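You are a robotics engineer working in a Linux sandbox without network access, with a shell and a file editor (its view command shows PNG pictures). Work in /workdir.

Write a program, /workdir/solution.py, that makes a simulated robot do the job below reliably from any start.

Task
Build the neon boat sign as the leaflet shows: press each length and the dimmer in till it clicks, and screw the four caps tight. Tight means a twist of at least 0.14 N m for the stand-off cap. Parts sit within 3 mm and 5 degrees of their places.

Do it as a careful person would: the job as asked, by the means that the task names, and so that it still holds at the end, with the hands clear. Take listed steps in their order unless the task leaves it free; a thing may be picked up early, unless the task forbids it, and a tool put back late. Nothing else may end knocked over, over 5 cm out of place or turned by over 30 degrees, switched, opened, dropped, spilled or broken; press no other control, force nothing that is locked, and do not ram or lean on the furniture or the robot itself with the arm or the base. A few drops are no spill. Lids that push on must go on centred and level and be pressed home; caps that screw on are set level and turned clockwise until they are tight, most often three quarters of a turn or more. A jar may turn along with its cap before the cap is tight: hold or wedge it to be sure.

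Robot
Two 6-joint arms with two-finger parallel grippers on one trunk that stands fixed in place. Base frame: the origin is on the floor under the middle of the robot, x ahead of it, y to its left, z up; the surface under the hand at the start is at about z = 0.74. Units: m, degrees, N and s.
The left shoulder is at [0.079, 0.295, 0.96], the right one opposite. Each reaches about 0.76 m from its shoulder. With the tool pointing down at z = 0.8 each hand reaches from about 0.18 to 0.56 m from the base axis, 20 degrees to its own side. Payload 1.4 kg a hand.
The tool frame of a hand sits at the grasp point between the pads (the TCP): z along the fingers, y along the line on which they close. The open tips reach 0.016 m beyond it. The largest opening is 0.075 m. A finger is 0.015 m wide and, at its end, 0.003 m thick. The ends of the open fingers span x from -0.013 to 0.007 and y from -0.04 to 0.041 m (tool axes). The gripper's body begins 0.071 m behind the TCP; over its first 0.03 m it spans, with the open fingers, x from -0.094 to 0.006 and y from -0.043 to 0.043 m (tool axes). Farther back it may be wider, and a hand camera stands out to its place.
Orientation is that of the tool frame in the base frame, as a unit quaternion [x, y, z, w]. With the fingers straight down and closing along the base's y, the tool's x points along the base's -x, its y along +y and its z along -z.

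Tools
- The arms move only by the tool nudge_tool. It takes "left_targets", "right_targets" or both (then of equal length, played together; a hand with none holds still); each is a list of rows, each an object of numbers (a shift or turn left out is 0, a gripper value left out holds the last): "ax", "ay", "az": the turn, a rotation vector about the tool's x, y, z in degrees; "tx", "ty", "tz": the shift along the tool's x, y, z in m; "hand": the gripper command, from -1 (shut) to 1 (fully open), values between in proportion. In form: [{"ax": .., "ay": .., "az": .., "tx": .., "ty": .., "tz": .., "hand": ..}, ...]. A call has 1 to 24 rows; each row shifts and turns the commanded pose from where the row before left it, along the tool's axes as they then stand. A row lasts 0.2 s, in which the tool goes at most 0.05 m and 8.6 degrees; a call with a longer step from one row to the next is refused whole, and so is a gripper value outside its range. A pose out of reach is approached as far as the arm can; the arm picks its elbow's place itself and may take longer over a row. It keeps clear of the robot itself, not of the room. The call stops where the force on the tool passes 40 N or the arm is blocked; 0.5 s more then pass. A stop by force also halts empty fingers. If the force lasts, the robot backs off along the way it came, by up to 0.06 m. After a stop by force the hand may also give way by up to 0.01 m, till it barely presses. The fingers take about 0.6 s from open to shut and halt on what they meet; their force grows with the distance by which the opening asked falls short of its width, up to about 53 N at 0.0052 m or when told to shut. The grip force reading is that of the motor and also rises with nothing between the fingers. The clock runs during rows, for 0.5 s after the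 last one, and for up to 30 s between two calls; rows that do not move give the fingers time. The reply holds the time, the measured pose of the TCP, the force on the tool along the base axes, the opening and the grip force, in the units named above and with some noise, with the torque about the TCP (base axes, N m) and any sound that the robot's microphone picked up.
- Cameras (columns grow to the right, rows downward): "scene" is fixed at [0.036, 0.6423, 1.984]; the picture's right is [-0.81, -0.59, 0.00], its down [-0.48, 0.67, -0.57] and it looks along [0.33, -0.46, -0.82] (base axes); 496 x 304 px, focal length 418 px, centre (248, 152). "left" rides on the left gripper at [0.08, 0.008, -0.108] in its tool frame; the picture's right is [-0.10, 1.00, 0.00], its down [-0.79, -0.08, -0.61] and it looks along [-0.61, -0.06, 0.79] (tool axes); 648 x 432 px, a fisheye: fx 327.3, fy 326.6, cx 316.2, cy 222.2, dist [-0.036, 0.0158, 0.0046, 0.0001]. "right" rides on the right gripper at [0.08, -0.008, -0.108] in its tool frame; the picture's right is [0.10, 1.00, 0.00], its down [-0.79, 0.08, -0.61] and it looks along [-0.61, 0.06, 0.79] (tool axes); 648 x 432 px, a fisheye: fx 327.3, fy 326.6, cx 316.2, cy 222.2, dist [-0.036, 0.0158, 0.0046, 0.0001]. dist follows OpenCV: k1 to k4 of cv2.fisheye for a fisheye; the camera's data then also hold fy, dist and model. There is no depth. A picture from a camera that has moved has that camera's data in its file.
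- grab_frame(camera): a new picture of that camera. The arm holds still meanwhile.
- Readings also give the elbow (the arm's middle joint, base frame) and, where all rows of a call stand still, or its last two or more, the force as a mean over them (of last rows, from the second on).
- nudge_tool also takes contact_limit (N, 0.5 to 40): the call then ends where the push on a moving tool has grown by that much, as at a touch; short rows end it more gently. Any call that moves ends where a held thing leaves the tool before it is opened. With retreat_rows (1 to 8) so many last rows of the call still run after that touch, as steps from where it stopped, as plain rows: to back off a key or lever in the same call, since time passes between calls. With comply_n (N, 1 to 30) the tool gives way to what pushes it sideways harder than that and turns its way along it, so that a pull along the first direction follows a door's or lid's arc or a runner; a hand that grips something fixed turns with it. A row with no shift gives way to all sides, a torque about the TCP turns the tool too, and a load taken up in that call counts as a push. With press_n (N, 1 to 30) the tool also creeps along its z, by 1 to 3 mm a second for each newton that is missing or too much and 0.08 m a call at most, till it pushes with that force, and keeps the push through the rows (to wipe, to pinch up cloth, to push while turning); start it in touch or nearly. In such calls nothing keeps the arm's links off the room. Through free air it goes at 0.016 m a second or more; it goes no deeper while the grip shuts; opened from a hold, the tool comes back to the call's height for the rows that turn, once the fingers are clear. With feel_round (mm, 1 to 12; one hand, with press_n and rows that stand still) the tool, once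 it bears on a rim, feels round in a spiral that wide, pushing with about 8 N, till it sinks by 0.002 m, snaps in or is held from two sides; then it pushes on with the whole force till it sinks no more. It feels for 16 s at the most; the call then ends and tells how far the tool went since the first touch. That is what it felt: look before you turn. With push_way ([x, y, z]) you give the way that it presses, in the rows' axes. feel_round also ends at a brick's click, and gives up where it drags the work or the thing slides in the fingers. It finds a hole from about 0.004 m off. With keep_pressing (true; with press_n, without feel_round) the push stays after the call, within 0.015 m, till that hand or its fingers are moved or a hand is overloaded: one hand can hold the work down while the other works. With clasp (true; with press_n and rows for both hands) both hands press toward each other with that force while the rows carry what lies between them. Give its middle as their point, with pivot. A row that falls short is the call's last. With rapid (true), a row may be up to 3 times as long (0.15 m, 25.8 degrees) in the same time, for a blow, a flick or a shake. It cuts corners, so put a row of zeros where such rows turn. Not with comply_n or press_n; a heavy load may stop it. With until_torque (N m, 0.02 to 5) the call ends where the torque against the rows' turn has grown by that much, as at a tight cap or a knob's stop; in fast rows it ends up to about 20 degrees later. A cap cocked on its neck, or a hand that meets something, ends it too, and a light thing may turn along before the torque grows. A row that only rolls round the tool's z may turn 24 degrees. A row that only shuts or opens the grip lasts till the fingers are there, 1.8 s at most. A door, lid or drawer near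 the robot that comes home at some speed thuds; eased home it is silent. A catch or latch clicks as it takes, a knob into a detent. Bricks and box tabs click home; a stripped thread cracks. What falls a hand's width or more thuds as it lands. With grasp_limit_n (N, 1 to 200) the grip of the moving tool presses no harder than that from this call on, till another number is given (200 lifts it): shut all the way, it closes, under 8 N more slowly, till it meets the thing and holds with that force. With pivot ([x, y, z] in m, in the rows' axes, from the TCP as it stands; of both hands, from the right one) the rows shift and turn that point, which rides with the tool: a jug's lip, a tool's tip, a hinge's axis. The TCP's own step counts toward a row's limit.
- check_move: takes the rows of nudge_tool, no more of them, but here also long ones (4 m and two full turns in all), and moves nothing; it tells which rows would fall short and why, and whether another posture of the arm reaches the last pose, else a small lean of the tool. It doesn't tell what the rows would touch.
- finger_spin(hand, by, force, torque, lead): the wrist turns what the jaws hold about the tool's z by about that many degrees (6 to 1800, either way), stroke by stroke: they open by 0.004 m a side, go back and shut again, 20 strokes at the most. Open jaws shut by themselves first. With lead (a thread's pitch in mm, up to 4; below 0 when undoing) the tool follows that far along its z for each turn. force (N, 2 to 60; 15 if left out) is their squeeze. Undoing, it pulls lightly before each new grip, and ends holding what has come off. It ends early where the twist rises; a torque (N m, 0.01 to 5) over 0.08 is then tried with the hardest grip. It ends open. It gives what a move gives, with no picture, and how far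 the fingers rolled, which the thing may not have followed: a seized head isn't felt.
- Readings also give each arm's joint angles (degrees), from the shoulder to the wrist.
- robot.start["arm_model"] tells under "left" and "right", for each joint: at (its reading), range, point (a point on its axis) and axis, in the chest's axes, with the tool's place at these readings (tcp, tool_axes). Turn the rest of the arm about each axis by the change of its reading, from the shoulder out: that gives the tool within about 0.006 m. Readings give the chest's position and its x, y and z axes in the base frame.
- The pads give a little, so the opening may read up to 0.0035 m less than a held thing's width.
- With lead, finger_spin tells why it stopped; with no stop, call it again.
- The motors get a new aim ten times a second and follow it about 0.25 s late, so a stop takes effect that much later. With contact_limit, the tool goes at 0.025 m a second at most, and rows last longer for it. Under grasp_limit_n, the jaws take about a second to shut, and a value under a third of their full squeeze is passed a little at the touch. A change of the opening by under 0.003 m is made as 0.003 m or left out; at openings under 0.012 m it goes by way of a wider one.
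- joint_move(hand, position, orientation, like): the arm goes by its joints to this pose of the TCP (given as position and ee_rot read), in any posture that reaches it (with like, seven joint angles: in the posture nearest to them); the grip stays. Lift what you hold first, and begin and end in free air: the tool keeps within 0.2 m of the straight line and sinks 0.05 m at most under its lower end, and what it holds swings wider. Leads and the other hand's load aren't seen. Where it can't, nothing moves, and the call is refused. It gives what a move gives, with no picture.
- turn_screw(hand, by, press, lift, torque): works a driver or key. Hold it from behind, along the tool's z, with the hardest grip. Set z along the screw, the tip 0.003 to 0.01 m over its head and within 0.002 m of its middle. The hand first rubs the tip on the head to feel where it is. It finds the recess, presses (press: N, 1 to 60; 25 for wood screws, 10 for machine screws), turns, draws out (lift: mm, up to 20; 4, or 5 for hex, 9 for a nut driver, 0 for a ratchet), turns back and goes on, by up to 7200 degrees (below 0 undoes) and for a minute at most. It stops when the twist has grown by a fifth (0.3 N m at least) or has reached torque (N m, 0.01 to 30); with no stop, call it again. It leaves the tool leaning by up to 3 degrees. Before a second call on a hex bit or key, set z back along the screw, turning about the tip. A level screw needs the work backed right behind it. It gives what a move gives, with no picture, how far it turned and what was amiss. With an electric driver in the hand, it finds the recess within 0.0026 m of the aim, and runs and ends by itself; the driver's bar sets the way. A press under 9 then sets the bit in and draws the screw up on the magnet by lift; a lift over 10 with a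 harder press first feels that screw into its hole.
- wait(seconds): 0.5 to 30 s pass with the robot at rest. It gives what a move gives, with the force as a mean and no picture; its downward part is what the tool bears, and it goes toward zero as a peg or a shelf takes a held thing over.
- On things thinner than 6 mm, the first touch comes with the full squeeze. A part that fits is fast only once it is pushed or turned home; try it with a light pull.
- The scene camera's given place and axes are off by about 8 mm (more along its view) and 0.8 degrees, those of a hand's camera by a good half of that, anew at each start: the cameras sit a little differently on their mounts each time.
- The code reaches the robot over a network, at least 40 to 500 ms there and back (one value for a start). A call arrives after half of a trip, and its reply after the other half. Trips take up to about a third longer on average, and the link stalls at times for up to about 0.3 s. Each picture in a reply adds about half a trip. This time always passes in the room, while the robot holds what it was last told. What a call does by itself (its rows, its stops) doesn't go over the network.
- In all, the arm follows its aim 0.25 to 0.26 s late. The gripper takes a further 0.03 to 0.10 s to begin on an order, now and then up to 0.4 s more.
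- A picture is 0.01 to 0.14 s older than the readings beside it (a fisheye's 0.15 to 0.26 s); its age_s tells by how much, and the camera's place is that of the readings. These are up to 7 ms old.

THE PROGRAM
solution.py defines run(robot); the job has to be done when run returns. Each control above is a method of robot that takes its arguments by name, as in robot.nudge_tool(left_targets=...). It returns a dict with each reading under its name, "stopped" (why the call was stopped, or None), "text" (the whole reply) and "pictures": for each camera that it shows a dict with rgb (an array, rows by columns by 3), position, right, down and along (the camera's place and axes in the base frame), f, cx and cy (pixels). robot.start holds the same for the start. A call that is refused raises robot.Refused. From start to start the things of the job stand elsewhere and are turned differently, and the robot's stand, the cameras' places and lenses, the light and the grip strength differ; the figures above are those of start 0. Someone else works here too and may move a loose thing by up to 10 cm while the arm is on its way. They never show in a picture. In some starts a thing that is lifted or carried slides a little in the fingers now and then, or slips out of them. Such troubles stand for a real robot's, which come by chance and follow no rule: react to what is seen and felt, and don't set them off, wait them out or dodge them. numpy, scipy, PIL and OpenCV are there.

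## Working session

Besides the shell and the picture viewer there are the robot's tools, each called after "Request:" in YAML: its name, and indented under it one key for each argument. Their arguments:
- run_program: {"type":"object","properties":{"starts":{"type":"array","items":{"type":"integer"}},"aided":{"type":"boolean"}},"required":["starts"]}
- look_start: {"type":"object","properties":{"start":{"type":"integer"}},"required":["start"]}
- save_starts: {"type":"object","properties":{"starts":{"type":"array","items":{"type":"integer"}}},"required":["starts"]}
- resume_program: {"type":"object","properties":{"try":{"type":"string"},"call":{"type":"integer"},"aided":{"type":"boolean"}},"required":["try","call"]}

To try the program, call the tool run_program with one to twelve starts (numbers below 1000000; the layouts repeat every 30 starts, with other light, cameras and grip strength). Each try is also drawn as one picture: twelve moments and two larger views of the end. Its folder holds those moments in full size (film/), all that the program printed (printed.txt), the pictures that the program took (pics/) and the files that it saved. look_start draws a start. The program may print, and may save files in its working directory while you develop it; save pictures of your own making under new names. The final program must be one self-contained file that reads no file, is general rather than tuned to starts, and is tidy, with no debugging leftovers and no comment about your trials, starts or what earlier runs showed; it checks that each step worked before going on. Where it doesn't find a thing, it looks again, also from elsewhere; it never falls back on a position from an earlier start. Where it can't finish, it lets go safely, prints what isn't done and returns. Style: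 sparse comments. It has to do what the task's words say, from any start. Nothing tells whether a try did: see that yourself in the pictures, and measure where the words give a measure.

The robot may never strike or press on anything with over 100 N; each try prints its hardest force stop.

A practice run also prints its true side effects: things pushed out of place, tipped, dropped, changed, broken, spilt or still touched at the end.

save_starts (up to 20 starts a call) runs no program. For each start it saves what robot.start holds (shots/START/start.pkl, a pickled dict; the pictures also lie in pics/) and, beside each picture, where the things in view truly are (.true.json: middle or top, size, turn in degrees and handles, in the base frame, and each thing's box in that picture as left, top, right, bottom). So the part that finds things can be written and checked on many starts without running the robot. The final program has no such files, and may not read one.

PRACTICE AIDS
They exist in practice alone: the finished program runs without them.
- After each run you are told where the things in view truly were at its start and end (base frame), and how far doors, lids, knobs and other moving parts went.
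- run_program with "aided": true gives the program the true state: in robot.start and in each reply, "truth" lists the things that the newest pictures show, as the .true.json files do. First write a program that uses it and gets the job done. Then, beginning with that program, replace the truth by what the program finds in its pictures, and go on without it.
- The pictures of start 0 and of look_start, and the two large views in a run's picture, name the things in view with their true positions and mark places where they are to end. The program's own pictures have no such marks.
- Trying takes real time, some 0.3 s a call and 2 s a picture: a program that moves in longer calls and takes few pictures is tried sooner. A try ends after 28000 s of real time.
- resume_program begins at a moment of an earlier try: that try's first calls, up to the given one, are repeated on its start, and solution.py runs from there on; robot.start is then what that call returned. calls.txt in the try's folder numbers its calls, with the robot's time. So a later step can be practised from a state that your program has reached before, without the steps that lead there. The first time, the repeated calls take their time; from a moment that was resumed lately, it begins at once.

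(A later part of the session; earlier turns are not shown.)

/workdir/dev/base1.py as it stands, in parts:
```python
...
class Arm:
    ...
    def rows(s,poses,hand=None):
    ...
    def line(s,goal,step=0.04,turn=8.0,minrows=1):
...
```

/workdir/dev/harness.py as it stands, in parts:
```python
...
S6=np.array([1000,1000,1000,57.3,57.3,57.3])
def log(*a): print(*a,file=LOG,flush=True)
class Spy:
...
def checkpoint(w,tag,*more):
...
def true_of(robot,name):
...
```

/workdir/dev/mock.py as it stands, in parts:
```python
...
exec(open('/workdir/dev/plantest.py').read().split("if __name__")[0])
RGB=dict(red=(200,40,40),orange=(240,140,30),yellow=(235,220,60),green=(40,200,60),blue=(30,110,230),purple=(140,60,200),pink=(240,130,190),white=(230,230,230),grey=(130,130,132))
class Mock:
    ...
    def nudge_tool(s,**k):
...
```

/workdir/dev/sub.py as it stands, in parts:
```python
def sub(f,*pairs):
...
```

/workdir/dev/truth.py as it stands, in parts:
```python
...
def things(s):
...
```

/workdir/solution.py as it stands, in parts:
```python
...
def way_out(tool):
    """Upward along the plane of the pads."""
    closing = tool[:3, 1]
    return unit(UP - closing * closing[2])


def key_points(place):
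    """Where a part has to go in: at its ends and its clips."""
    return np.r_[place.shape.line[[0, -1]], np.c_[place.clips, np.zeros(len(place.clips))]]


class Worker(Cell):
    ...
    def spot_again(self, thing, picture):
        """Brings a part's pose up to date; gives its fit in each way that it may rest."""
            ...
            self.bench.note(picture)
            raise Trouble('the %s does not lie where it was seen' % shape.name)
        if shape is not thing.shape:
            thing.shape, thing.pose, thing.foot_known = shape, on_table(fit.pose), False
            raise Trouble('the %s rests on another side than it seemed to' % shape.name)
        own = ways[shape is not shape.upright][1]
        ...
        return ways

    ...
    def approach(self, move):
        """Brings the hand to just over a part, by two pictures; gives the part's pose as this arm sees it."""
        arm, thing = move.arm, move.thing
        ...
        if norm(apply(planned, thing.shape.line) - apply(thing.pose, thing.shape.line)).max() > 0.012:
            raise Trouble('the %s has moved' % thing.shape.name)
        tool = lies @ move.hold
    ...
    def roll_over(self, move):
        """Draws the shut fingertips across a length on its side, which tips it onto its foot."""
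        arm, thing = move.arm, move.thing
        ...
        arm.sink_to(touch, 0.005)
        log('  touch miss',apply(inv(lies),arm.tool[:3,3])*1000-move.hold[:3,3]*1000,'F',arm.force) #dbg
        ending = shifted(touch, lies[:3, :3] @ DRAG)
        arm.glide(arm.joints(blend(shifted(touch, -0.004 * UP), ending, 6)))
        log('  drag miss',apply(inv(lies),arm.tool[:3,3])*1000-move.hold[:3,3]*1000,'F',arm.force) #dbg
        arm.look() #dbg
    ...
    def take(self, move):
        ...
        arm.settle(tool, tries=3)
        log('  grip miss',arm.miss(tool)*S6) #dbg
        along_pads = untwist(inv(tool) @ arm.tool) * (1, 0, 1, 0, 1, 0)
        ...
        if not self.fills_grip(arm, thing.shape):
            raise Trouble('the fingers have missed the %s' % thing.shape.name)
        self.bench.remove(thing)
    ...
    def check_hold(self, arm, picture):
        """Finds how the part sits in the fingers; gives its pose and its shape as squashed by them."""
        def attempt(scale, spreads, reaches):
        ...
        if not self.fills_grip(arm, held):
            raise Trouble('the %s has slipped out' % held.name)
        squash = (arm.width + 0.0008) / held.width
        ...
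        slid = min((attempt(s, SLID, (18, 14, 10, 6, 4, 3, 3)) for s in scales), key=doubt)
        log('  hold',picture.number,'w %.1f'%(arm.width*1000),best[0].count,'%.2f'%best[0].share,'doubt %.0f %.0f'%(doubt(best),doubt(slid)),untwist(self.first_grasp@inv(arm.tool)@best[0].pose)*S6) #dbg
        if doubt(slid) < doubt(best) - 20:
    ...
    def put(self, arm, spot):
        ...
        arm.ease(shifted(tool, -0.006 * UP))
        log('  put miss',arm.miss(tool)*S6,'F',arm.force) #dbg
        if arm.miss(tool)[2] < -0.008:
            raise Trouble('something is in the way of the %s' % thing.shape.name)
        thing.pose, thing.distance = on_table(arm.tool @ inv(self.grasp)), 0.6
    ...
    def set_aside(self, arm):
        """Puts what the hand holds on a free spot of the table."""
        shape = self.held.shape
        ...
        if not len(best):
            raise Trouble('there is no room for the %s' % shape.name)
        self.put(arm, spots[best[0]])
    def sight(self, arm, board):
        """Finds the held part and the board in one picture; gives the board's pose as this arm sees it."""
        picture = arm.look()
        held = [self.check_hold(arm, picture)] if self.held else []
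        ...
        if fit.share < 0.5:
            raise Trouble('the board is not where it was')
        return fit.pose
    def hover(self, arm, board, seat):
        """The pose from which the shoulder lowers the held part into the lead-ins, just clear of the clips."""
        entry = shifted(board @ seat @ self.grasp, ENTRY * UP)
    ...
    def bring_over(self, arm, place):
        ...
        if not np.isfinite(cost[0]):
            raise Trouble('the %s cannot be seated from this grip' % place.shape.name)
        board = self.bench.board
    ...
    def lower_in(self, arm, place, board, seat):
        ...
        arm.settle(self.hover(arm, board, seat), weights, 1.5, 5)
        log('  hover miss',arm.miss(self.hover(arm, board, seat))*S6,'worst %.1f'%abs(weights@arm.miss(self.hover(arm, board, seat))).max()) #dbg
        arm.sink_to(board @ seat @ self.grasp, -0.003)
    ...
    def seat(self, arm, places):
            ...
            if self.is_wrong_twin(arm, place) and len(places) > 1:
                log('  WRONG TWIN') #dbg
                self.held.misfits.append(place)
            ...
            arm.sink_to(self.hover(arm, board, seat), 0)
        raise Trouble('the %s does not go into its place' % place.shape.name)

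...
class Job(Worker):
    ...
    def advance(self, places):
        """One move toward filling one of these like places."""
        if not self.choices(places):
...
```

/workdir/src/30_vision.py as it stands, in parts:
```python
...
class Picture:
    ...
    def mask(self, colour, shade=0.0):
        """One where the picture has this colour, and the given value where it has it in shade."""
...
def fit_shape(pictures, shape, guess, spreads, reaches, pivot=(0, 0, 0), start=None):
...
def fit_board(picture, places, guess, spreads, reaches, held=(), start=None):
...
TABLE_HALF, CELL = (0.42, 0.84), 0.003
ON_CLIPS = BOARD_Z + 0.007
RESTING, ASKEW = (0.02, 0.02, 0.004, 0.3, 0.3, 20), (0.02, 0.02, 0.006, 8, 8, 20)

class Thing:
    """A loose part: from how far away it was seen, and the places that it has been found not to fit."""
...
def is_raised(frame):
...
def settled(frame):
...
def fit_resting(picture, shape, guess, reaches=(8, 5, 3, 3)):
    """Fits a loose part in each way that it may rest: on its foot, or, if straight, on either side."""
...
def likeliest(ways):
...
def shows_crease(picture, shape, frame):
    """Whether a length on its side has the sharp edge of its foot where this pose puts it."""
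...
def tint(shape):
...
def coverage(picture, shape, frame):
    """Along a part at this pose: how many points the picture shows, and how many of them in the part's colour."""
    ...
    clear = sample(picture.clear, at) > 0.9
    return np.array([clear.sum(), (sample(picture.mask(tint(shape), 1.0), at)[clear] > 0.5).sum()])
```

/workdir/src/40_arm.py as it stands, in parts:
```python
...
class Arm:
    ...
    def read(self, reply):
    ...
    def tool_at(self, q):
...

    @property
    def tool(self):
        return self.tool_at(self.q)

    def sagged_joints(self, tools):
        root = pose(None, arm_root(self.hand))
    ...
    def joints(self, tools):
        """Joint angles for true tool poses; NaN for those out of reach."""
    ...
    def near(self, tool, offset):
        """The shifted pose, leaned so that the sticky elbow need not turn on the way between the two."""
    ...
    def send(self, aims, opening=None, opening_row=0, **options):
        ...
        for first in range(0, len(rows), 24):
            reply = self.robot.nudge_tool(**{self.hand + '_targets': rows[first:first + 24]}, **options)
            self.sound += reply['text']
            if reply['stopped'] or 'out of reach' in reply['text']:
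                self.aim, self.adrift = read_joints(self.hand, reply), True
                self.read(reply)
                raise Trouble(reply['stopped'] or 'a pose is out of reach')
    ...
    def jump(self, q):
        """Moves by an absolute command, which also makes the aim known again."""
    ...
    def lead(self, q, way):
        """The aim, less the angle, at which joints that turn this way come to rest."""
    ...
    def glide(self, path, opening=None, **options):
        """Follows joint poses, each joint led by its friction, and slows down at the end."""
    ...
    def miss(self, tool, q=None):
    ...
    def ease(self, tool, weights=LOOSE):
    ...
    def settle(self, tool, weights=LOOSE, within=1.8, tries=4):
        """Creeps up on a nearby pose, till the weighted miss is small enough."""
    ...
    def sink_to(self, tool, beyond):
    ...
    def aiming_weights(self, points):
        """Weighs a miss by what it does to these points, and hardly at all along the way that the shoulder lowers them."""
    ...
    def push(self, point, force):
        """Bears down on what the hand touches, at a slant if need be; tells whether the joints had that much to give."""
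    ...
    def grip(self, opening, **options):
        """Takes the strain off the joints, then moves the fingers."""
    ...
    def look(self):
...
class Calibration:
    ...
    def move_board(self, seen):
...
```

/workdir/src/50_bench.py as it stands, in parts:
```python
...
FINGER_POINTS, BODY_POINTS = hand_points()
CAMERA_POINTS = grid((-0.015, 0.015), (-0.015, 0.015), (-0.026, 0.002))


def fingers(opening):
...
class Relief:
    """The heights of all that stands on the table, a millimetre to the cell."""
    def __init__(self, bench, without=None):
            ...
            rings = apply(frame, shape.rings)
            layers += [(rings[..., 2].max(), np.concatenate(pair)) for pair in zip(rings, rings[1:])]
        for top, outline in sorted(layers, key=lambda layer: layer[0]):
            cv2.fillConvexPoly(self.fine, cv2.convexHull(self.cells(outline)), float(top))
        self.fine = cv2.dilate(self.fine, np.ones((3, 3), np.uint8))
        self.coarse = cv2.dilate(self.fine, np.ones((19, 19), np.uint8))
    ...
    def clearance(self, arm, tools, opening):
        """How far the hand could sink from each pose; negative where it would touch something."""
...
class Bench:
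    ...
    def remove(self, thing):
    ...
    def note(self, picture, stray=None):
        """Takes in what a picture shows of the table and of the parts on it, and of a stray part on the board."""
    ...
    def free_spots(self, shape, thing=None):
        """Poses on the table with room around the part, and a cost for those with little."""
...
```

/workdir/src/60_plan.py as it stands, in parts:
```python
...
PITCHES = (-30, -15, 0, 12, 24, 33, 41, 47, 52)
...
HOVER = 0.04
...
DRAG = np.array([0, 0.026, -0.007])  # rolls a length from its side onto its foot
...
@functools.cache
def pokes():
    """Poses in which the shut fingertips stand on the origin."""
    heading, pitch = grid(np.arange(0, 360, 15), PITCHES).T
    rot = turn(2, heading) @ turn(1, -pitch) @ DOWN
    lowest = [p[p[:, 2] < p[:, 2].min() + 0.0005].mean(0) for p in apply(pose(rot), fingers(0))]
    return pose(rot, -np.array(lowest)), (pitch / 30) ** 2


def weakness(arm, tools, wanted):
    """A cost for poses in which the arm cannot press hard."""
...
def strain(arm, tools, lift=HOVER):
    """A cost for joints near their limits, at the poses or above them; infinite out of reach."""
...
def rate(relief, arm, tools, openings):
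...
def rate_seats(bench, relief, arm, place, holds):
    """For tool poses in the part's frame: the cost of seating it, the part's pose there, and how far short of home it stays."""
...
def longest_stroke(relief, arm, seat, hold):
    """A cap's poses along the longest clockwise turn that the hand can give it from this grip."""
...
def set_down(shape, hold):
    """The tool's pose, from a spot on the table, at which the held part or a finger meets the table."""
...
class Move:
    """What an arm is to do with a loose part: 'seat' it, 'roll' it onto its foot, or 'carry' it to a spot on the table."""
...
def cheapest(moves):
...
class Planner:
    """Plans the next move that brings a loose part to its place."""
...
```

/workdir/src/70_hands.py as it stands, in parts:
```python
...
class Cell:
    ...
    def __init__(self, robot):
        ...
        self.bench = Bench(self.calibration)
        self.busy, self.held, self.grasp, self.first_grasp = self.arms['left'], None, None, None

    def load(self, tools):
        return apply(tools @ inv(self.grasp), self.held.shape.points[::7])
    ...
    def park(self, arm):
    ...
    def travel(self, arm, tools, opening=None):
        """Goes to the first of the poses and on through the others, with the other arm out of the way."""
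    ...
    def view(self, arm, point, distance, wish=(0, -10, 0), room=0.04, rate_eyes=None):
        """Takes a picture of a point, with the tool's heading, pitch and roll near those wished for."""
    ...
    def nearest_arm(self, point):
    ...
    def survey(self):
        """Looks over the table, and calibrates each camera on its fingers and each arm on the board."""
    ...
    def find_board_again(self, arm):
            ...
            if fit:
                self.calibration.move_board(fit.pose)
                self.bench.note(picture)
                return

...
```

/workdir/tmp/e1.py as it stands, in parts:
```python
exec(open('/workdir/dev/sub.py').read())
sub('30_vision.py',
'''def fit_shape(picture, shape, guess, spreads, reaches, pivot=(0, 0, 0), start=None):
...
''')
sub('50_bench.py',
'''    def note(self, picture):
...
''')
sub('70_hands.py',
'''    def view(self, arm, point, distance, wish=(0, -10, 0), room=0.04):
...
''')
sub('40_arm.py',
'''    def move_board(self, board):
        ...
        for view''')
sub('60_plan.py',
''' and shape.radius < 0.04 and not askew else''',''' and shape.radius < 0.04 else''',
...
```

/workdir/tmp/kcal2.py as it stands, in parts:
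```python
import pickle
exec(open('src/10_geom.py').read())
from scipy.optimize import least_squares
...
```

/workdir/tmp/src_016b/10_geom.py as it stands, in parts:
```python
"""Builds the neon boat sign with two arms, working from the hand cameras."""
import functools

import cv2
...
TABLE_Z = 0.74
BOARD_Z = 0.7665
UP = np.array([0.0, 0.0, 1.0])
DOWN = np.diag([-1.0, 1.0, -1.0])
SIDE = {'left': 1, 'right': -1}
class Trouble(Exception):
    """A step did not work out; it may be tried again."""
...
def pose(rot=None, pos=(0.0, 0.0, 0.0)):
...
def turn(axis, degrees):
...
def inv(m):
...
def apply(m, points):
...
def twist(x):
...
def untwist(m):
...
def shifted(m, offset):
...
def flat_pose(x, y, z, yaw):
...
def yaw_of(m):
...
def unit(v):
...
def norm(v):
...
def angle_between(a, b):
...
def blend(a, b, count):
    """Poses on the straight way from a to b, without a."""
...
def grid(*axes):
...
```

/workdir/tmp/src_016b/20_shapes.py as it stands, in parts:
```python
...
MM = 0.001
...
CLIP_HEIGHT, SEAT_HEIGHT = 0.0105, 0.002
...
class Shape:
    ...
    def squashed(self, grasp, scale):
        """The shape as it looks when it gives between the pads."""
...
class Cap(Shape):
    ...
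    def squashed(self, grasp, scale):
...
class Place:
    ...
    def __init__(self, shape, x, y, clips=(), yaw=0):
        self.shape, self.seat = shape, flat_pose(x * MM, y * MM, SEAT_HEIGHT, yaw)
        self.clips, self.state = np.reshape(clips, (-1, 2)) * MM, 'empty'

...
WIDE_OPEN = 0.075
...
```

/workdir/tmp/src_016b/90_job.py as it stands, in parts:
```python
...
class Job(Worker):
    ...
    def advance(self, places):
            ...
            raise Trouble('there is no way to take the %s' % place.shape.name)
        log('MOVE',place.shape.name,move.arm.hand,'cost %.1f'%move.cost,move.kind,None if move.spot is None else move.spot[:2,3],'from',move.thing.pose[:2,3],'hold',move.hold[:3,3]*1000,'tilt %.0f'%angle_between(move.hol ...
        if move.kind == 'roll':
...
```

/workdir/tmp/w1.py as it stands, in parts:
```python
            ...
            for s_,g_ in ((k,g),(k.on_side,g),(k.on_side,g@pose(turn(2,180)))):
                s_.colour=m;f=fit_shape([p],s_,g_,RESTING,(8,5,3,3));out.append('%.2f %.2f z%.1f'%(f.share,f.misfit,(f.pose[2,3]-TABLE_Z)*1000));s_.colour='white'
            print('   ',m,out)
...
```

View /workdir/tmp/m.png

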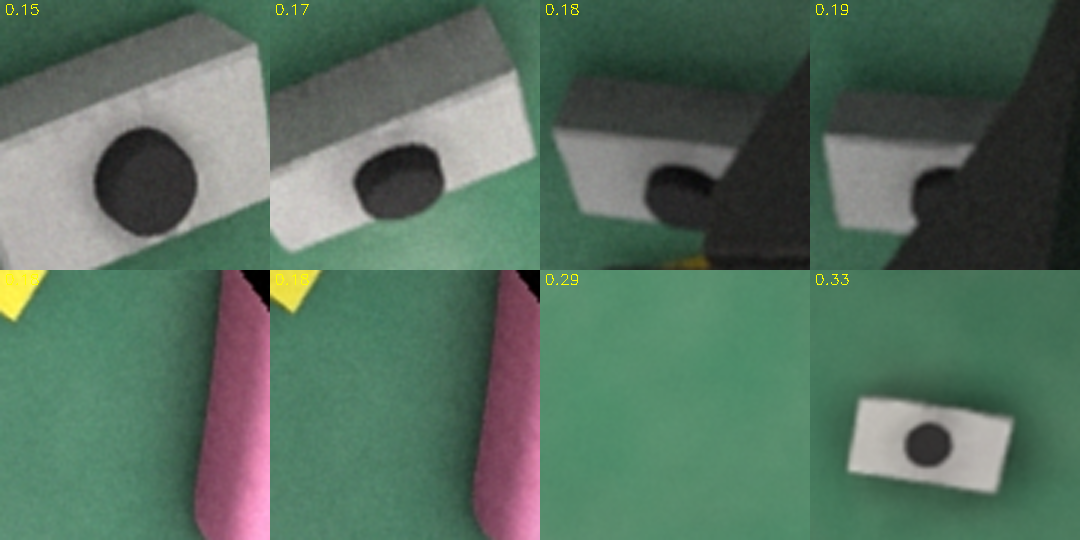

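```bash
cd /workdir/src; cat > ../tmp/e2.py <<'E'
exec(open('/workdir/dev/sub.py').read())
sub('50_bench.py',
'''CAMERA_POINTS = grid((-0.015, 0.015), (-0.015, 0.015), (-0.026, 0.002))
''','''CAMERA_POINTS = grid((-0.015, 0.015), (-0.015, 0.015), (-0.026, 0.002))
KNOB = turn(2, np.arange(0, 360, 30)) @ (0.009, 0, 0.022)
''',
'''            layers += [(rings[..., 2].max(), np.concatenate(pair)) for pair in zip(rings, rings[1:])]
''','''            layers += [(rings[..., 2].max(), np.concatenate(pair)) for pair in zip(rings, rings[1:])]
            if shape.name == 'dimmer':
                layers.append((apply(frame, KNOB)[:, 2].max(), apply(frame, KNOB)))
''')
sub('60_plan.py',
'''def pokes():
    """Poses in which the shut fingertips stand on the origin."""
    heading, pitch = grid(np.arange(0, 360, 15), PITCHES).T
    rot = turn(2, heading) @ turn(1, -pitch) @ DOWN
    lowest = [p[p[:, 2] < p[:, 2].min() + 0.0005].mean(0) for p in apply(pose(rot), fingers(0))]
    return pose(rot, -np.array(lowest)), (pitch / 30) ** 2
''','''def pokes(opening):
    """Poses in which the fingertips stand about the origin; open ones stand on the x axis."""
    heading, pitch = grid((90, 270) if opening else np.arange(0, 360, 15), PITCHES).T
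    rot = turn(2, heading) @ turn(1, -pitch) @ DOWN
    lowest = [p[p[:, 2] < p[:, 2].min() + 0.0005].mean(0) for p in apply(pose(rot), fingers(opening))]
    return pose(rot, -np.array(lowest)), (pitch / 30) ** 2


def ways_to_press(place):
    """Openings, and frames on a part's top, for pressing it from above: with a finger at each clip, or with both at one point."""
    shape = place.shape
    a, b = place.clips if len(place.clips) == 2 else 0.72 * shape.line[[0, -1], :2]
    middle = shape.line[norm(shape.line[:, :2] - (a + b) / 2).argmin(), :2]
    ways = [(min(norm(b - a) - 0.003, WIDE_OPEN), (a + b) / 2), *[(0, middle)] * int(norm(middle - (a + b) / 2) < 0.005), (0, a), (0, b)]
    return [(opening, flat_pose(*at, shape.height, np.degrees(np.arctan2(*(b - a)[::-1])))) for opening, at in ways]
''')
E
python3 ../tmp/e2.py
cat > 80_work.py <<'E'
# ---------------------------------------------------------------- picking and placing

GRIP_FORCE = 45
IN_GRIP = (0.0012, 0.0008, 0.0012, 1.5, 1.5, 2.5)
SLID = (0.006, 0.004, 0.006, 10, 10, 5)


def way_out(tool):
    """Upward along the plane of the pads."""
    closing = tool[:3, 1]
    return unit(UP - closing * closing[2])


def fingertips(arm):
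    return apply(arm.tool, (0, 0, 0.014))


class Handler(Cell):
    """Moves loose parts about."""

    def widest_opening(self, arm, tool, least):
        relief = Relief(self.bench)
        room = relief.clearance(arm, tool, least)
        for extra in (0.012, 0.008, 0.004):
            if all(relief.clearance(arm, tool, least + e) >= min(room, 0.001) for e in np.arange(0.002, extra + 0.003, 0.002)):
                return least + extra
        return least

    def confirm(self, thing, picture, fit):
        """Brings a part's pose up to date; if the fit does not show it, the part has to be found anew."""
        log('  spot',picture.number,thing.shape.name,fit.count,'%.2f'%fit.share,'sd %.1f'%(1000*np.sqrt(np.trace(fit.covariance[:2,:2]))),untwist(inv(thing.pose)@fit.pose)*S6) #dbg
        raised = is_raised(thing.pose)
        if fit.share < (0.55 if raised else 0.7) or np.sqrt(np.trace(fit.covariance[:2, :2])) > (0.008 if raised else 0.005):
            self.bench.things.remove(thing)
            self.bench.note(picture)
            raise Trouble('the %s does not lie where it was seen' % thing.shape.name)
        thing.pose, thing.distance = settled(fit.pose), norm(fit.pose[:3, 3] - picture.camera[:3, 3])

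    def find_foot(self, thing):
        """Looks at a length on its side from beside it, to tell its sharp-edged foot from its rounded top."""
        def rate_eyes(eyes):
            x, y, z = apply(inv(thing.pose), eyes).T
            return ((np.degrees(np.arctan2(abs(y), z)) - 43) / 6) ** 2 + (x / 0.12) ** 2

        middle = thing.pose[:3, 3]
        picture = self.view(self.nearest_arm(middle), middle, 0.13 + thing.shape.radius, room=0.02, rate_eyes=rate_eyes)
        if picture:
            facing = apply(inv(thing.pose), picture.camera[:3, 3])[1] > 0
            _, (_, toward), (_, away) = fit_resting(picture, thing.shape, thing.pose @ pose(turn(2, 0 if facing else 180)), WIDE)
            log('  FOOT',picture.number,'eye',apply(inv(thing.pose),picture.camera[:3,3])*1000,[round(f.misfit*f.visible,1) for f in (_,toward,away) if hasattr(f,'misfit')],true_of(self.robot,thing.shape.name)) #dbg
            fit = toward if shows_crease(picture, thing.shape, toward.pose) else away
            fit.share = max(toward.share, away.share)
            self.confirm(thing, picture, fit)
        thing.foot_known = True

    def approach(self, move):
        """Brings the hand to just over a part, by two pictures; gives the part's pose as this arm sees it."""
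        arm, thing, planned = move.arm, move.thing, move.thing.pose
        tool = planned @ move.hold
        overlooks = np.r_[tool @ pose(None, np.outer((0.09, 0.07, 0.05), -UP)), [shifted(tool, HOVER * UP)]]
        self.travel(arm, [overlooks[np.isfinite(strain(arm, overlooks, 0)).argmax()]], WIDE_OPEN)
        first = arm.look()
        ways = fit_resting(first, thing.shape, planned, WIDE)
        log('  ways',[round(f.misfit*f.visible,1) for _,f in ways]) #dbg
        shape, fit = likeliest(ways)
        self.confirm(thing, first, fit)
        if shape is not thing.shape:
            thing.shape, thing.foot_known = shape, False
            raise Trouble('the %s rests on another side than it seemed to' % shape.name)
        lies = pose(planned[:3, :3], fit.pose[:3, 3]) if shape.name == 'cap' else ways[shape is not shape.upright][1].pose
        thing.pose = settled(lies)
        if norm(apply(planned, shape.line) - apply(thing.pose, shape.line)).max() > 0.012:
            raise Trouble('the %s has moved' % shape.name)
        tool = lies @ move.hold
        opening = move.opening and self.widest_opening(arm, thing.pose @ move.hold, move.opening)
        way = way_out(tool)
        arm.glide(arm.joints(np.array([shifted(tool, 0.04 * way), arm.near(tool, 0.02 * way)])), opening)
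        if is_raised(lies):
            fit = fit_shape([first, arm.look()], shape, lies, (0.006, 0.006, 0.006, 5, 5, 3), (12, 8, 5, 3))
        else:
            fit = fit_shape([arm.look()], shape, lies, (0.003, 0.003, 0.0015, 0.3, 0.3, 2), (8, 5, 3))
        log('  close',fit.count,'%.2f'%fit.share,untwist(inv(lies)@fit.pose)*S6,'open',opening,'z %.1f'%(1000*(fit.pose[2,3]-TABLE_Z))) #dbg
        if fit.share < (0.45 if is_raised(lies) else 0.55):
            raise Trouble('the %s has moved' % shape.name)
        return fit.pose

    def roll_over(self, move):
        """Draws the shut fingertips across a length on its side, which tips it onto its foot."""
        arm, thing = move.arm, move.thing
        lies = self.approach(move)
        touch = lies @ move.hold
        arm.settle(arm.raised(touch, 0.006), arm.aiming_weights([fingertips(arm)]), 2)
        arm.sink_to(touch, 0.005)
        log('  touch miss',apply(inv(lies),arm.tool[:3,3])*1000-move.hold[:3,3]*1000,'F',arm.force) #dbg
        ending = shifted(touch, lies[:3, :3] @ DRAG)
        arm.glide(arm.joints(blend(shifted(touch, -0.004 * UP), ending, 6)))
        log('  drag miss',apply(inv(lies),arm.tool[:3,3])*1000-move.hold[:3,3]*1000,'F',arm.force) #dbg
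        self.bench.remove(thing)
        self.bench.things.append(Thing(thing.shape.upright, thing.pose @ pose(None, (0, 0.012, 0))))
        arm.glide(arm.joints(np.array([shifted(ending, lies[:3, 1] * 0.004 + 0.02 * UP), shifted(ending, HOVER * UP)])))

    def take(self, move):
        arm, thing = move.arm, move.thing
        tool = self.approach(move) @ move.hold
        arm.ease(tool)
        arm.settle(tool, tries=3)
        log('  grip miss',arm.miss(tool)*S6) #dbg
        if norm(arm.miss(tool)[:3]) > (0.009 if is_raised(thing.pose) else 0.006):
            raise Trouble('the fingers do not get round the %s' % thing.shape.name)
        along_pads = untwist(inv(tool) @ arm.tool) * (1, 0, 1, 0, 1, 0)
        self.grasp = self.first_grasp = move.squared @ twist(along_pads)
        arm.grip(0, grasp_limit_n=GRIP_FORCE)
        if not self.fills_grip(arm, thing.shape):
            raise Trouble('the fingers have missed the %s' % thing.shape.name)
        self.bench.remove(thing)
        self.held = thing
        arm.glide(arm.joints(np.array([shifted(arm.tool, HOVER * UP)])))
        self.check_hold(arm, arm.look())

    def fills_grip(self, arm, shape):
        return max(shape.width - 0.011, 0.003) < arm.width < shape.width + 0.004

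    def check_hold(self, arm, picture):
        """Finds how the part sits in the fingers; gives its pose and its shape as squashed by them."""
        def attempt(scale, spreads, reaches):
            shape = held.squashed(self.grasp, scale)
            return fit_shape([picture], shape, arm.tool @ inv(self.first_grasp), spreads, reaches,
                             apply(self.grasp, (0, 0, 0.012)), arm.tool @ inv(self.grasp)), shape

        def doubt(attempted):
            return 4 * attempted[0].misfit * attempted[0].visible + attempted[0].surprise

        held = self.held.shape
        if not self.fills_grip(arm, held):
            raise Trouble('the %s has slipped out' % held.name)
        squash = (arm.width + 0.0008) / held.width
        scales = (1,) if held.name == 'cap' else (1, 0.96, 0.92) if squash > 0.85 else squash + np.array([0, -0.04, 0.04])
        SHOTS[-1].update(held=held.name,grasp=self.grasp,first=self.first_grasp,side=held is not held.upright) #dbg
        best = min((attempt(s, IN_GRIP, r) for s in scales for r in ((4, 3, 3), (10, 6, 4, 3, 3))), key=doubt)
        slid = min((attempt(s, SLID, (18, 14, 10, 6, 4, 3, 3)) for s in scales), key=doubt)
        log('  hold',picture.number,'w %.1f'%(arm.width*1000),best[0].count,'%.2f %.2f'%(best[0].share,slid[0].share),'doubt %.0f %.0f'%(doubt(best),doubt(slid)),untwist(self.first_grasp@inv(arm.tool)@best[0].pose)*S6) #dbg
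        if doubt(slid) < doubt(best) - 40 and (slid[0].share > best[0].share + 0.08 or best[0].surprise > 40):
            log('  SLID',untwist(self.first_grasp@inv(arm.tool)@slid[0].pose)*S6) #dbg
            best, self.first_grasp = slid, inv(slid[0].pose) @ arm.tool
        self.grasp = inv(best[0].pose) @ arm.tool
        return best[0].pose, best[1]

    def back_out(self, arm):
        tool, way = arm.tool, way_out(arm.tool)
        arm.ease(shifted(tool, 0.008 * way))
        arm.glide(arm.joints(np.array([shifted(tool, 0.016 * way), shifted(tool, 0.016 * way + 0.026 * UP)])))

    def let_go(self, arm, opening):
        self.held = None
        arm.grip(opening)
        self.back_out(arm)

    def put(self, arm, spot):
        thing = self.held
        tool = spot @ set_down(thing.shape, self.grasp)
        self.travel(arm, [shifted(tool, HOVER * UP), arm.near(tool, 0.016 * UP)])
        self.check_hold(arm, arm.look())
        tool = spot @ set_down(thing.shape, self.grasp)
        arm.ease(shifted(tool, -0.006 * UP))
        log('  put miss',arm.miss(tool)*S6,'F',arm.force) #dbg
        if arm.miss(tool)[2] < -0.008:
            raise Trouble('something is in the way of the %s' % thing.shape.name)
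        lies = arm.tool @ inv(self.grasp)
        thing.pose, thing.distance = flat_pose(*lies[:2, 3], TABLE_Z, yaw_of(lies)), 0.6
        self.bench.things.append(thing)
        self.let_go(arm, thing.shape.width + 0.012)

    def set_aside(self, arm):
        """Puts what the hand holds on a free spot of the table."""
        shape = self.held.shape
        spots, crowded = self.bench.free_spots(shape)
        tools = spots @ set_down(shape, self.grasp)
        cost = crowded + strain(arm, tools) + 3 * norm(tools[:, :3, 3] - arm.tool[:3, 3]) + self.random.random(len(tools)) / 2
        best = np.argsort(cost)[:min(np.isfinite(cost).sum(), 300)]
        best = best[Relief(self.bench).clearance(arm, shifted(tools[best], 0.004 * UP), shape.width + 0.012) > 0]
        if not len(best):
            raise Trouble('there is no room for the %s' % shape.name)
        self.put(arm, spots[best[0]])


# ---------------------------------------------------------------- fitting parts to the board

PRESSES = (13, 19, 26, 34)
ENTRY = 0.007  # how far over its seat a part meets the clips' lead-ins
ON_TOP, IN_CLIPS = 0.008, 0.004  # and how far over it the part rests on the clips, and between them
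NUDGES = (0, -0.0017, 0.0017, -0.0032, 0.0032)


def key_points(place):
    """Where a part has to go in: at its ends and its clips."""
    return np.r_[place.shape.line[[0, -1]], np.c_[place.clips, np.zeros(len(place.clips))]]


class Fitter(Handler):
    def sight(self, arm, board):
        """Finds the held part and the board in one picture; gives the board's pose as this arm sees it."""
        self.latest = picture = arm.look()
        held = [self.check_hold(arm, picture)] if self.held else []
        SHOTS[-1].update(board=board,states=[p.state for p in self.bench.places]) #dbg
        fit = fit_board(picture, self.bench.places, board, (0.004, 0.004, 0.003, 1, 1, 1), (8, 5, 3, 3), held)
        log('  board',picture.number,fit.count,'%.2f'%fit.share,untwist(inv(board)@fit.pose)*S6,'sd',np.sqrt(np.diag(fit.covariance))[:3]*1000) #dbg
        if fit.share < 0.5:
            self.board_in_doubt = True
            raise Trouble('the board is not where it was')
        return fit.pose

    def come_over(self, arm, tool, height, opening=None):
        """Goes to this far over a pose on the board, and notes if the board has shifted."""
        board = self.bench.board
        self.travel(arm, [shifted(board @ tool, HOVER * UP), arm.raised(shifted(board @ tool, ENTRY * UP), height - ENTRY)], opening)
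        seen = self.sight(arm, board)
        if norm((seen @ tool - board @ tool)[:2, 3]) > 0.003:
            log('  BOARD SHIFTED') #dbg
            self.calibration.move_board(seen)
        return seen

    def hover(self, arm, seat):
        """The pose from which the shoulder lowers the held part into the lead-ins, just clear of the clips."""
        entry = shifted(seat @ self.grasp, ENTRY * UP)
        lowest = apply(arm.raised(entry, 0.01) @ inv(self.grasp), self.held.shape.points)[:, 2].min()
        return arm.raised(entry, 0.01 + seat[2, 3] - SEAT_HEIGHT + CLIP_HEIGHT + 0.005 - lowest)

    def line_up(self, arm, place, board, seat):
        weights = arm.aiming_weights(apply(arm.tool @ inv(self.grasp), key_points(place)))
        arm.settle(self.hover(arm, board @ seat), weights, 2.5, 2)
        board = self.sight(arm, board)
        arm.settle(self.hover(arm, board @ seat), weights, 1.5, 5)
        log('  hover miss',arm.miss(self.hover(arm, board@seat))*S6,'worst %.1f'%abs(weights@arm.miss(self.hover(arm, board@seat))).max()) #dbg
        return board

    def offsets(self, arm, place, seat):
        """How far the held part's ends and clip points are from their places."""
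        off = apply(arm.tool @ inv(self.grasp), key_points(place)) - apply(seat, key_points(place))
        log('  off',(off@seat[:3,:3]).T.ravel()*1000,'F',arm.force,true_of(self.robot,place.shape.name)) #dbg
        return off

    def press(self, arm):
        """Presses harder and harder till the click, then eases off."""
        rest = arm.aim
        try:
            for force in PRESSES:
                if not arm.push(fingertips(arm), force) or arm.clicked:
                    break
        except Trouble:
            pass
        arm.jump(rest)

    def seat(self, arm, places):
        """Lowers the held part between the clips of the first place that it fits, and presses it in."""
        place, shape = places[0], self.held.shape
        cost, seats, short = (a[0] for a in rate_seats(self.bench, Relief(self.bench), arm, place, self.grasp[None]))
        if not np.isfinite(cost):
            raise Trouble('the %s cannot be seated from this grip' % shape.name)
        seat = inv(self.bench.board) @ seats
        board, arm.sound = self.come_over(arm, seat @ self.grasp, 0.023), ''
        nudges = [0, *NUDGES]
        for attempt, nudge in enumerate(nudges):
            ray = apply(inv(board) @ arm.tool, fingertips_local()) - apply(inv(board) @ arm.tool, arm.mount[:3, 3])
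            aimed = shifted(seat, nudge * unit(ray * (1, 1, 0)))
            board = self.line_up(arm, place, board, aimed)
            if shape.name == 'wave' and arm.width < 0.009 and len(places) > 1:  # it fills the grip only over its own place
                log('  WRONG TWIN') #dbg
                self.held.misfits.append(place)
                return self.seat(arm, places[1:])
            arm.sink_to(board @ seat @ self.grasp, -0.003)
            board = self.sight(arm, board)
            heights = self.offsets(arm, place, board @ seat)[:, 2]
            if not arm.clicked and heights.mean() < max(0.007, short + 0.0025):
                self.press(arm)
                log('  PRESSED',shape.name,arm.clicked,'short %.1f'%(short*1000)) #dbg
                if not arm.clicked:
                    board = self.sight(arm, board)
                    heights = self.offsets(arm, place, board @ seat)[:, 2]
            if arm.clicked or heights.max() < 0.006:
                place.state, place.part = 'seated' if arm.clicked else 'loose', self.held
                self.let_go(arm, self.widest_opening(arm, self.bench.board @ inv(board) @ arm.tool, shape.width + 0.006))
                self.sight(arm, board) #dbg
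                log('  end',true_of(self.robot,place.shape.name),self.robot.time) #dbg
                return
            if attempt == 0:  # heights and distances along the line of sight err together
                nudges[1] = np.clip((heights.mean() - ON_TOP) * norm(ray[:2]) / ray[2], -0.003, 0.003)
            arm.sink_to(self.hover(arm, board @ aimed), 0)
        raise Trouble('the %s does not go into its place' % shape.name)

    def press_from_above(self, place):
        """Presses a part that lies loose between its clips with the fingertips; if it will not click, it is to be taken out."""
        for opening, frame in ways_to_press(place):
            holds, cost = pokes(opening)
            tools, relief = self.bench.board @ place.seat @ frame @ holds, Relief(self.bench)
            costs = {arm: cost + rate(relief, arm, shifted(tools, MM * UP), opening) for arm in self.arms.values()}
            move = cheapest(Move('press', c.min(), arm, None, place.seat @ frame @ holds[c.argmin()])
                            for arm, c in ((a, c + weakness(a, tools, np.isfinite(c))) for a, c in costs.items()))
            if not move:
                continue
            arm, touch = move.arm, shifted(move.hold, IN_CLIPS * UP)
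            log('TOP',place.shape.name,arm.hand,opening,frame[:2,3]*1000,'cost %.1f'%move.cost,'tilt %.0f'%angle_between(touch[:3,2],-UP),'t',self.robot.time,'call',self.robot.count) #dbg
            board, arm.sound = self.come_over(arm, touch, 0.016, opening), ''
            arm.settle(arm.raised(board @ touch, 0.007), arm.aiming_weights([fingertips(arm)]), 2)
            arm.sink_to(board @ touch, 0.005)
            log('  touch',(apply(inv(board),arm.tool[:3,3])-move.hold[:3,3])*1000,'F',arm.force) #dbg
            self.sight(arm, board);log('  truth',true_of(self.robot,place.shape.name)) #dbg
            if not arm.clicked:
                self.press(arm)
            if arm.clicked:
                place.state = 'seated'
            log('  PRESSED',place.shape.name,arm.clicked) #dbg
            arm.glide(arm.joints(np.array([arm.raised(arm.tool, 0.015), shifted(arm.tool, HOVER * UP)])))
            self.sight(arm, board);log('  end',true_of(self.robot,place.shape.name),self.robot.time) #dbg
            if arm.clicked:
                return
        place.state, lies = 'empty', shifted(self.bench.board @ place.seat, IN_CLIPS * UP)
        self.bench.things.append(Thing(place.shape, lies, misfits=[*place.part.misfits, place]))
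        raise Trouble('the %s does not click' % place.shape.name)
E
cat > ../tmp/e3.py <<'E'
exec(open('/workdir/dev/sub.py').read())
sub('80_work.py',
'''            ray = apply(inv(board) @ arm.tool, fingertips_local()) - apply(inv(board) @ arm.tool, arm.mount[:3, 3])
''','''            ray = (fingertips(arm) - apply(arm.tool, arm.mount[:3, 3])) @ board[:3, :3]
''','''        self.latest = picture = arm.look()''','''        picture = arm.look()''')
sub('30_vision.py','''ON_CLIPS = BOARD_Z + 0.007
''','''STRAY_Z = BOARD_Z + 0.007
WIDE = (16, 10, 6, 4, 3)
''')
sub('50_bench.py','ON_CLIPS','STRAY_Z')
sub('20_shapes.py',"""        self.clips, self.state = np.reshape(clips, (-1, 2)) * MM, 'empty'""","""        self.clips, self.state, self.part = np.reshape(clips, (-1, 2)) * MM, 'empty', None""")
sub('40_arm.py','''    def sagged_joints(self, tools):''','''    @property
    def clicked(self):
        return 'snap' in self.sound

    def sagged_joints(self, tools):''')
sub('70_hands.py','''        self.busy, self.held, self.grasp, self.first_grasp = self.arms['left'], None, None, None
''','''        self.busy, self.held, self.grasp, self.first_grasp = self.arms['left'], None, None, None
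        self.board_in_doubt, self.random = False, np.random.default_rng(0)
''','''                self.calibration.move_board(fit.pose)
''','''                self.calibration.move_board(fit.pose)
                self.board_in_doubt = False
''')
E
python3 ../tmp/e3.py; cd ..; grep -h "heard" runs/016*/log.txt runs/015*/log.txt | sed 's/#[0-9]*//' | sort | uniq -c
```

```text
      9    nudge_tool: heard: snap
```

```bash
cd /workdir/src; cat > 90_job.py <<'E'
# ---------------------------------------------------------------- the job

TRIES = 7  # setbacks allowed for each part
MISHAPS = (Trouble, ValueError)


class Lost(Trouble):
    """No more of a kind of part can be found or reached."""


class Job(CapFitter):
    def __init__(self, robot):
        super().__init__(robot)
        self.last_seen, self.move, self.failed = self.bench.board[:3, 3], None, []

    def choices(self, places):
        """Pairs of a loose part and a place for it: parts on the board first, then the most promising, then the closest."""
        def rank(pair):
            thing, place = pair
            misses = sum(norm(at - thing.pose[:3, 3]) < 0.02 for at in self.misses)
            return (misses - is_raised(thing.pose) * 1.6 + thing.misfits.count(place) - len(thing.misfits) / 2
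                    + norm(thing.pose[:3, 3] - (self.bench.board @ place.seat)[:3, 3]) / 4)

        pairs = [(thing, place) for thing in self.bench.things for place in places if thing.shape.upright is place.shape]
        return [pair for pair in sorted(pairs, key=rank) if rank(pair) < 2.9]

    def plan(self, places):
        for thing, place in self.choices(places):
            self.last_seen = thing.pose[:3, 3]
            if thing.shape is not place.shape and not thing.foot_known:
                self.find_foot(thing)
            move = Planner(self.bench, list(self.arms.values()), thing, place, self.failed).best()
            if move:
                return move, place
        return None

    def search(self, places):
        """Looks for a part that can be taken: from all sides where one was last seen, then all over the table."""
        last = self.last_seen[:2]
        spots = sorted(grid((0.28, 0.46, 0.64), np.arange(-0.63, 0.64, 0.18)), key=lambda spot: norm(spot - last))
        looks = [(last, h) for h in (0, 60, -60)] + [(spot, h) for h in (0, 50) for spot in spots]
        for spot, heading in looks:
            picture = self.view(self.nearest_arm(spot), (*spot, TABLE_Z + 0.01), 0.25, (heading, -10, 0))
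            if picture:
                self.bench.note(picture, places[0].shape)
                log('  search',picture.number,spot,[(t.shape.name,t.pose[:3,3]) for t in self.bench.things if t.shape.upright is places[0].shape],true_of(self.robot,places[0].shape.name)) #dbg
                planned = self.plan(places)
                if planned:
                    return planned
        raise Lost('no %s can be found within reach' % places[0].shape.name)

    def advance(self, places):
        """One move toward filling one of these like places."""
        for place in places:
            if place.state == 'loose':
                return self.finish_cap(place) if place.shape.name == 'cap' else self.press_from_above(place)
        move, place = self.plan(places) or self.search(places)
        self.move = move
        log('MOVE',place.shape.name,move.arm.hand,'cost %.1f'%move.cost,move.kind,None if move.spot is None else move.spot[:2,3],'from',move.thing.pose[:3,3],'to',place.seat[:2,3],'hold',move.hold[:3,3]*1000,'tilt %.0f'%angle_between(move.hold[:3,2],-UP),'t',self.robot.time,'call',self.robot.count) #dbg
        if move.kind == 'roll':
            return self.roll_over(move)
        self.take(move)
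        if move.kind == 'carry':
            self.put(move.arm, move.spot)
        elif place.shape.name == 'cap':
            self.screw_on(move.arm, place)
        else:
            self.seat(move.arm, [place] + [p for p in places if p is not place and p not in move.thing.misfits])

    def clear_hand(self, arm):
        if self.held and not self.fills_grip(arm, self.held.shape):
            self.last_seen, self.held = (arm.tool @ inv(self.grasp))[:3, 3], None
        if Relief(self.bench).clearance(arm, arm.tool, arm.width) < 0.02:
            self.back_out(arm) if self.held else self.let_go(arm, arm.width + 0.008)
        if self.board_in_doubt:
            self.find_board_again(arm)
        if self.held:
            self.set_aside(arm)

    def recover(self):
        """Gets the hand empty and clear after a setback."""
        for _ in range(3):
            with contextlib.suppress(*MISHAPS):
                return self.clear_hand(self.busy)
        with contextlib.suppress(*MISHAPS):
            self.let_go(self.busy, self.busy.width + 0.012)

    def fill(self, places):
        """Works at a step of the leaflet till its places are filled, or it has failed too often."""
        self.failed, self.misses, setbacks = [], [], 0
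        while setbacks < TRIES * len(places) and (unfilled := [place for place in places if place.state != 'seated']):
            self.move = None
            try:
                self.advance(unfilled)
                setbacks += 0.25
            except Lost as lost:
                log('LOST',lost) #dbg
                return
            except MISHAPS as trouble:
                log('TROUBLE',trouble,'' if isinstance(trouble,Trouble) else traceback.format_exc()) #dbg
                setbacks += 1
                self.failed += [self.move] if self.move else []
                self.recover()

    def inspect(self):
        """Looks over the board; a place that is seen to be bare has to be filled again."""
        places, counts = self.bench.places, 0
        for arm, x in itertools.product(self.arms.values(), (-0.05, 0.05)):
            picture = self.view(arm, self.bench.board[:3, 3] + (x, 0.06 * SIDE[arm.hand], 0), 0.27)
            fit = picture and fit_board(picture, places, self.bench.board, (0.004,) * 3 + (1,) * 3, (8, 5, 3, 3))
            if fit and fit.share > 0.5:
                counts = counts + np.array([coverage(picture, p.shape, fit.pose @ p.seat) for p in places])
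        log('INSPECT',np.transpose(counts)) #dbg
        for place, (shown, coloured) in zip(places, counts + np.zeros((len(places), 2))):
            if place.state == 'seated' and shown > 15 and coloured < 0.15 * shown:
                place.state = 'empty'

    def build(self):
        self.survey()
        for _ in range(2):
            for _, step in itertools.groupby(self.bench.places, lambda place: place.shape):
                self.fill(list(step))
            self.inspect()
            if all(place.state == 'seated' for place in self.bench.places):
                return


def run(robot):
    job = Job(robot)
    try:
        job.build()
    except MISHAPS as trouble:
        print('Stopped:', trouble)
        job.recover()
    for arm in job.arms.values():
        with contextlib.suppress(*MISHAPS):
            job.park(arm)
    undone = [place.shape.name for place in job.bench.places if place.state != 'seated']
    print('Not done: ' + ', '.join(undone) if undone else 'The sign is built.')
E
cat > 85_caps.py <<'E'
# ---------------------------------------------------------------- screwing the caps on

class CapFitter(Fitter):
    def stroke_for(self, arm, place, hold):
        board = self.bench.board
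        return inv(board) @ longest_stroke(Relief(self.bench), arm, board @ place.seat, hold)
E
cat > ../tmp/e4.py <<'E'
exec(open('/workdir/dev/sub.py').read())
sub('10_geom.py','import functools\n','import contextlib\nimport functools\nimport itertools\n')
sub('70_hands.py',"self.board_in_doubt, self.random = False, np.random.default_rng(0)","self.board_in_doubt, self.misses, self.random = False, [], np.random.default_rng(0)")
sub('30_vision.py',"picture.mask(tint(shape), 1.0)","picture.mask(tint(shape))")
sub('40_arm.py','''            reply = self.robot.nudge_tool(**{self.hand + '_targets': rows[first:first + 24]}, **options)
''','''            try:
                reply = self.robot.nudge_tool(**{self.hand + '_targets': rows[first:first + 24]}, **options)
            except self.robot.Refused as refusal:
                reply = dict(self.reply, stopped=str(refusal), text='')
''')
sub('80_work.py','''            self.bench.things.remove(thing)
            self.bench.note(picture)
''','''            self.misses.append(thing.pose[:3, 3])
            self.bench.things.remove(thing)
            self.bench.note(picture)
''',
'''    def offsets(self, arm, place, seat):
        """How far the held part's ends and clip points are from their places."""
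        off = apply(arm.tool @ inv(self.grasp), key_points(place)) - apply(seat, key_points(place))
        log('  off',(off@seat[:3,:3]).T.ravel()*1000,'F',arm.force,true_of(self.robot,place.shape.name)) #dbg
        return off
''','''    def gauge(self, arm, place, board, seat):
        """Looks how far the held part's ends and clip points are from their places; gives the board's pose too."""
        points = key_points(place)
        if arm.clicked:
            return board, 0 * points
        board = self.sight(arm, board)
        off = apply(inv(board) @ arm.tool @ inv(self.grasp), points) - apply(seat, points)
        log('  off',off.T.ravel()*1000,'F',arm.force,true_of(self.robot,place.shape.name)) #dbg
        return board, off
''',
'''            board = self.sight(arm, board)
            heights = self.offsets(arm, place, board @ seat)[:, 2]
            if not arm.clicked and heights.mean() < max(0.007, short + 0.0025):
''','''            board, off = self.gauge(arm, place, board, seat)
            if not arm.clicked and off[:, 2].mean() < max(0.007, short + 0.0025):
''',
'''                if not arm.clicked:
                    board = self.sight(arm, board)
                    heights = self.offsets(arm, place, board @ seat)[:, 2]
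            if arm.clicked or heights.max() < 0.006:
''','''                board, off = self.gauge(arm, place, board, seat)
            if off[:, 2].max() < 0.006:
''',
'''(heights.mean() - ON_TOP)''','''(off[:, 2].mean() - ON_TOP)''',
'''        cost, seats, short = (a[0] for a in rate_seats(self.bench, Relief(self.bench), arm, place, self.grasp[None]))
''','''        cost, seat, short = (a[0] for a in rate_seats(self.bench, Relief(self.bench), arm, place, self.grasp[None]))
''','''        seat = inv(self.bench.board) @ seats
''','''        seat = inv(self.bench.board) @ seat
''')
E
python3 ../tmp/e4.py; cd ..
cat > dev/x9.py <<'E'
MODES={.3394:'g',.2646:'d',.295:'c',.3433:'e',.3271:'f'}
class Enough(Exception): pass
_adv=Job.advance
def advance(job,places):
    job.troubles=open('log.txt').read().count('TROUBLE')
    if job.robot.time>job.limit or job.troubles>6: raise Enough
    checkpoint(job,'c%d'%job.robot.count)
    _adv(job,places)
Job.advance=advance
def groups(job):
    out={}
    for p in job.bench.places: out.setdefault(p.shape,[]).append(p)
    return list(out.values())
def cap_truth(job,place):
    t=job.robot.truth;t=t['things'] if isinstance(t,dict) else t or []
    at=(job.bench.board@place.seat)[:3,3]
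    return [(x['centre'],x['yaw'],x.get('tilt'),{k:v for k,v in x.items() if k not in('centre','yaw','tilt','size','name','box','top')}) for x in t if ('cap' in x['name'] and norm(np.array(x['centre'])-at)<.04) or 'board' in x['name']]
def screw_on(job,arm,place):
    hold=job.grasp;caps=job.stroke_for(arm,place,job.first_grasp);log('  stroke',len(caps)*7.5-7.5,'tilt %.0f'%angle_between(hold[:3,2],-UP))
    board=job.come_over(arm,caps[0]@job.grasp,.023);arm.sound=''
    for k in range(2):
        board=job.line_up(arm,place,board,caps[0])
        arm.sink_to(board@caps[0]@job.grasp,.001)
        board,off=job.gauge(arm,place,board,caps[0])
        if norm(off[0,:2])<.002 or k: break
        arm.sink_to(job.hover(arm,board@caps[0]),0)
    hold=job.grasp
    def state(tag):
        m=inv(board@caps[0])@arm.tool@inv(hold);lag=Rotation.from_matrix(arm.tool_at(arm.aim)[:3,:3]@arm.tool[:3,:3].T).as_rotvec()*57.3
        log('  ',tag,len(SHOTS)-1,'at',m[:3,3]*1000,'yaw %.1f'%yaw_of(m),'lead',arm.aim-arm.q,'lagz %.2f'%lag[2],'F',arm.force,'M',arm.reply[arm.hand+'_moment'],'w %.1f'%(arm.width*1000),cap_truth(job,place),'t',job.robot.time)
    def z(): return (inv(board@caps[0])@arm.tool@inv(hold))[2,3]
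    checkpoint(job,'cap%d'%job.robot.count,board,caps,place,hold)
    state('set');plan=job.protocol.pop(0);stops=0
    for n,(force,torque,seg) in enumerate(plan):
        arm.grip(0,grasp_limit_n=force);state('grip %d'%force)
        for i in range(0,len(caps)-1,seg):
            tools=shifted(board@caps[i+1:i+seg+1]@hold,(z()-.004)*UP)
            try: arm.glide(arm.joints(tools),**({'until_torque':torque} if torque else {}))
            except Trouble as t:
                arm.look();state('STOP');stops+=1;break
            arm.look();state('turn %d'%n)
        job.held=None;place.state='loose'
        if arm.adrift: arm.jump(arm.q+arm.lead(arm.q,0))
        height=z();arm.grip(.036);arm.look();state('open')
        if n==len(plan)-1 or job.robot.time>job.limit+40 or stops>2: break
        k=min(int(round(-((yaw_of(inv(board@caps[0])@arm.tool@inv(hold))+10)%-360-10)/7.5)),len(caps)-1) if False else int(np.argmax([np.trace((inv(board@c@hold)@arm.tool)[:3,:3]) for c in caps]))
        tools=shifted(board@caps[k::-1]@hold,.001*UP)
        arm.glide(arm.joints(tools));board=job.sight(arm,board);arm.settle(shifted(board@caps[0]@hold,.001*UP),tries=2);state('back')
    place.state='seated';job.let_go(arm,.036);arm.look();state('end')
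Job.screw_on=screw_on
Job.finish_cap=lambda job,place:setattr(place,'state','seated')
@guarded
def run(robot):
    key=round(robot.start['left_position'][0],4);log('key',key)
    robot=Spy(robot);job=Job(robot);job.survey();checkpoint(job,'survey');job.limit=400
    log([(t.shape.name,t.pose[:2,3].round(3).tolist()) for t in job.bench.things])
    G=groups(job);mode=MODES.get(key,'a')
    studs=sorted(G[-1],key=lambda p:norm((job.bench.board@p.seat)[:2,3]-(.06,-.3)))
    try:
        if mode=='c':
            job.protocol=[[(12,0,6)]*6+[(20,0,6),(30,0,6),(45,0,6),(200,0,6)],[(20,.14,24)]*9]
            job.fill(studs[:1]);job.fill(studs[1:2])
        elif mode=='e':
            job.protocol=[[(20,.14,24)]*10]*3
            job.fill(studs[2:3]);job.fill(studs[:1])
        else:
            for i in {'a':range(13),'g':(11,12,10,4,8),'d':(4,12,8,11,9),'f':(11,3,2,12,10)}[mode]: job.fill(G[i])
        job.inspect()
    except Enough: pass
E
sed -i "s/grey=(130,130,132))/grey=(130,130,132),steel=(150,150,152))/" dev/mock.py
python3 dev/build.py dev/harness.py dev/x9.py; export OMP_NUM_THREADS=1; (timeout 550 python3 dev/mock.py 4 > tmp/o4 2>&1 &  timeout 550 python3 dev/mock.py 2 > tmp/o2 2>&1; wait); cat tmp/o4 tmp/o2; sh dev/brief.sh tmp/m4 tmp/m2
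```

```text
2172 lines
t 431 cpu 53 fixed 4
t 263 cpu 59 fixed 0
tmp/m4: ; gull r2.5. OK34; gull r3.2. OK34; dimmer l0.7. OK34; sgleam l0.1R; sgleam l1.6. OK34; pennant l0.1R; pennant l7.8 [TROUBLE the pennant does not lie where it was seen ]; pennant l7.8M; pennant r4.4 [TROUBLE the pennant does not lie where it was seen ]; pennant r4.4 [TROUBLE the pennant does not lie where it was seen ]; pennant r5.3. NOSNAP26. NOSNAP34 NOSNAP34 NOSNAP34 NOSNAP34 [TROUBLE the pennant does not click ]
tmp/m2: ; cap r4.4M [TROUBLE the cap does not lie where it was seen ]; cap r1.1 [TROUBLE the cap does not lie where it was seen ]; cap r1.2 [TROUBLE the cap does not lie where it was seen ]; cap r1.5 [TROUBLE the cap does not lie where it was seen ]; cap r5.0M [TROUBLE the cap does not lie where it was seen ]; cap l5.2M [TROUBLE the cap does not lie where it was seen ]; cap r5.2M [TROUBLE the cap does not lie where it was seen ]
```

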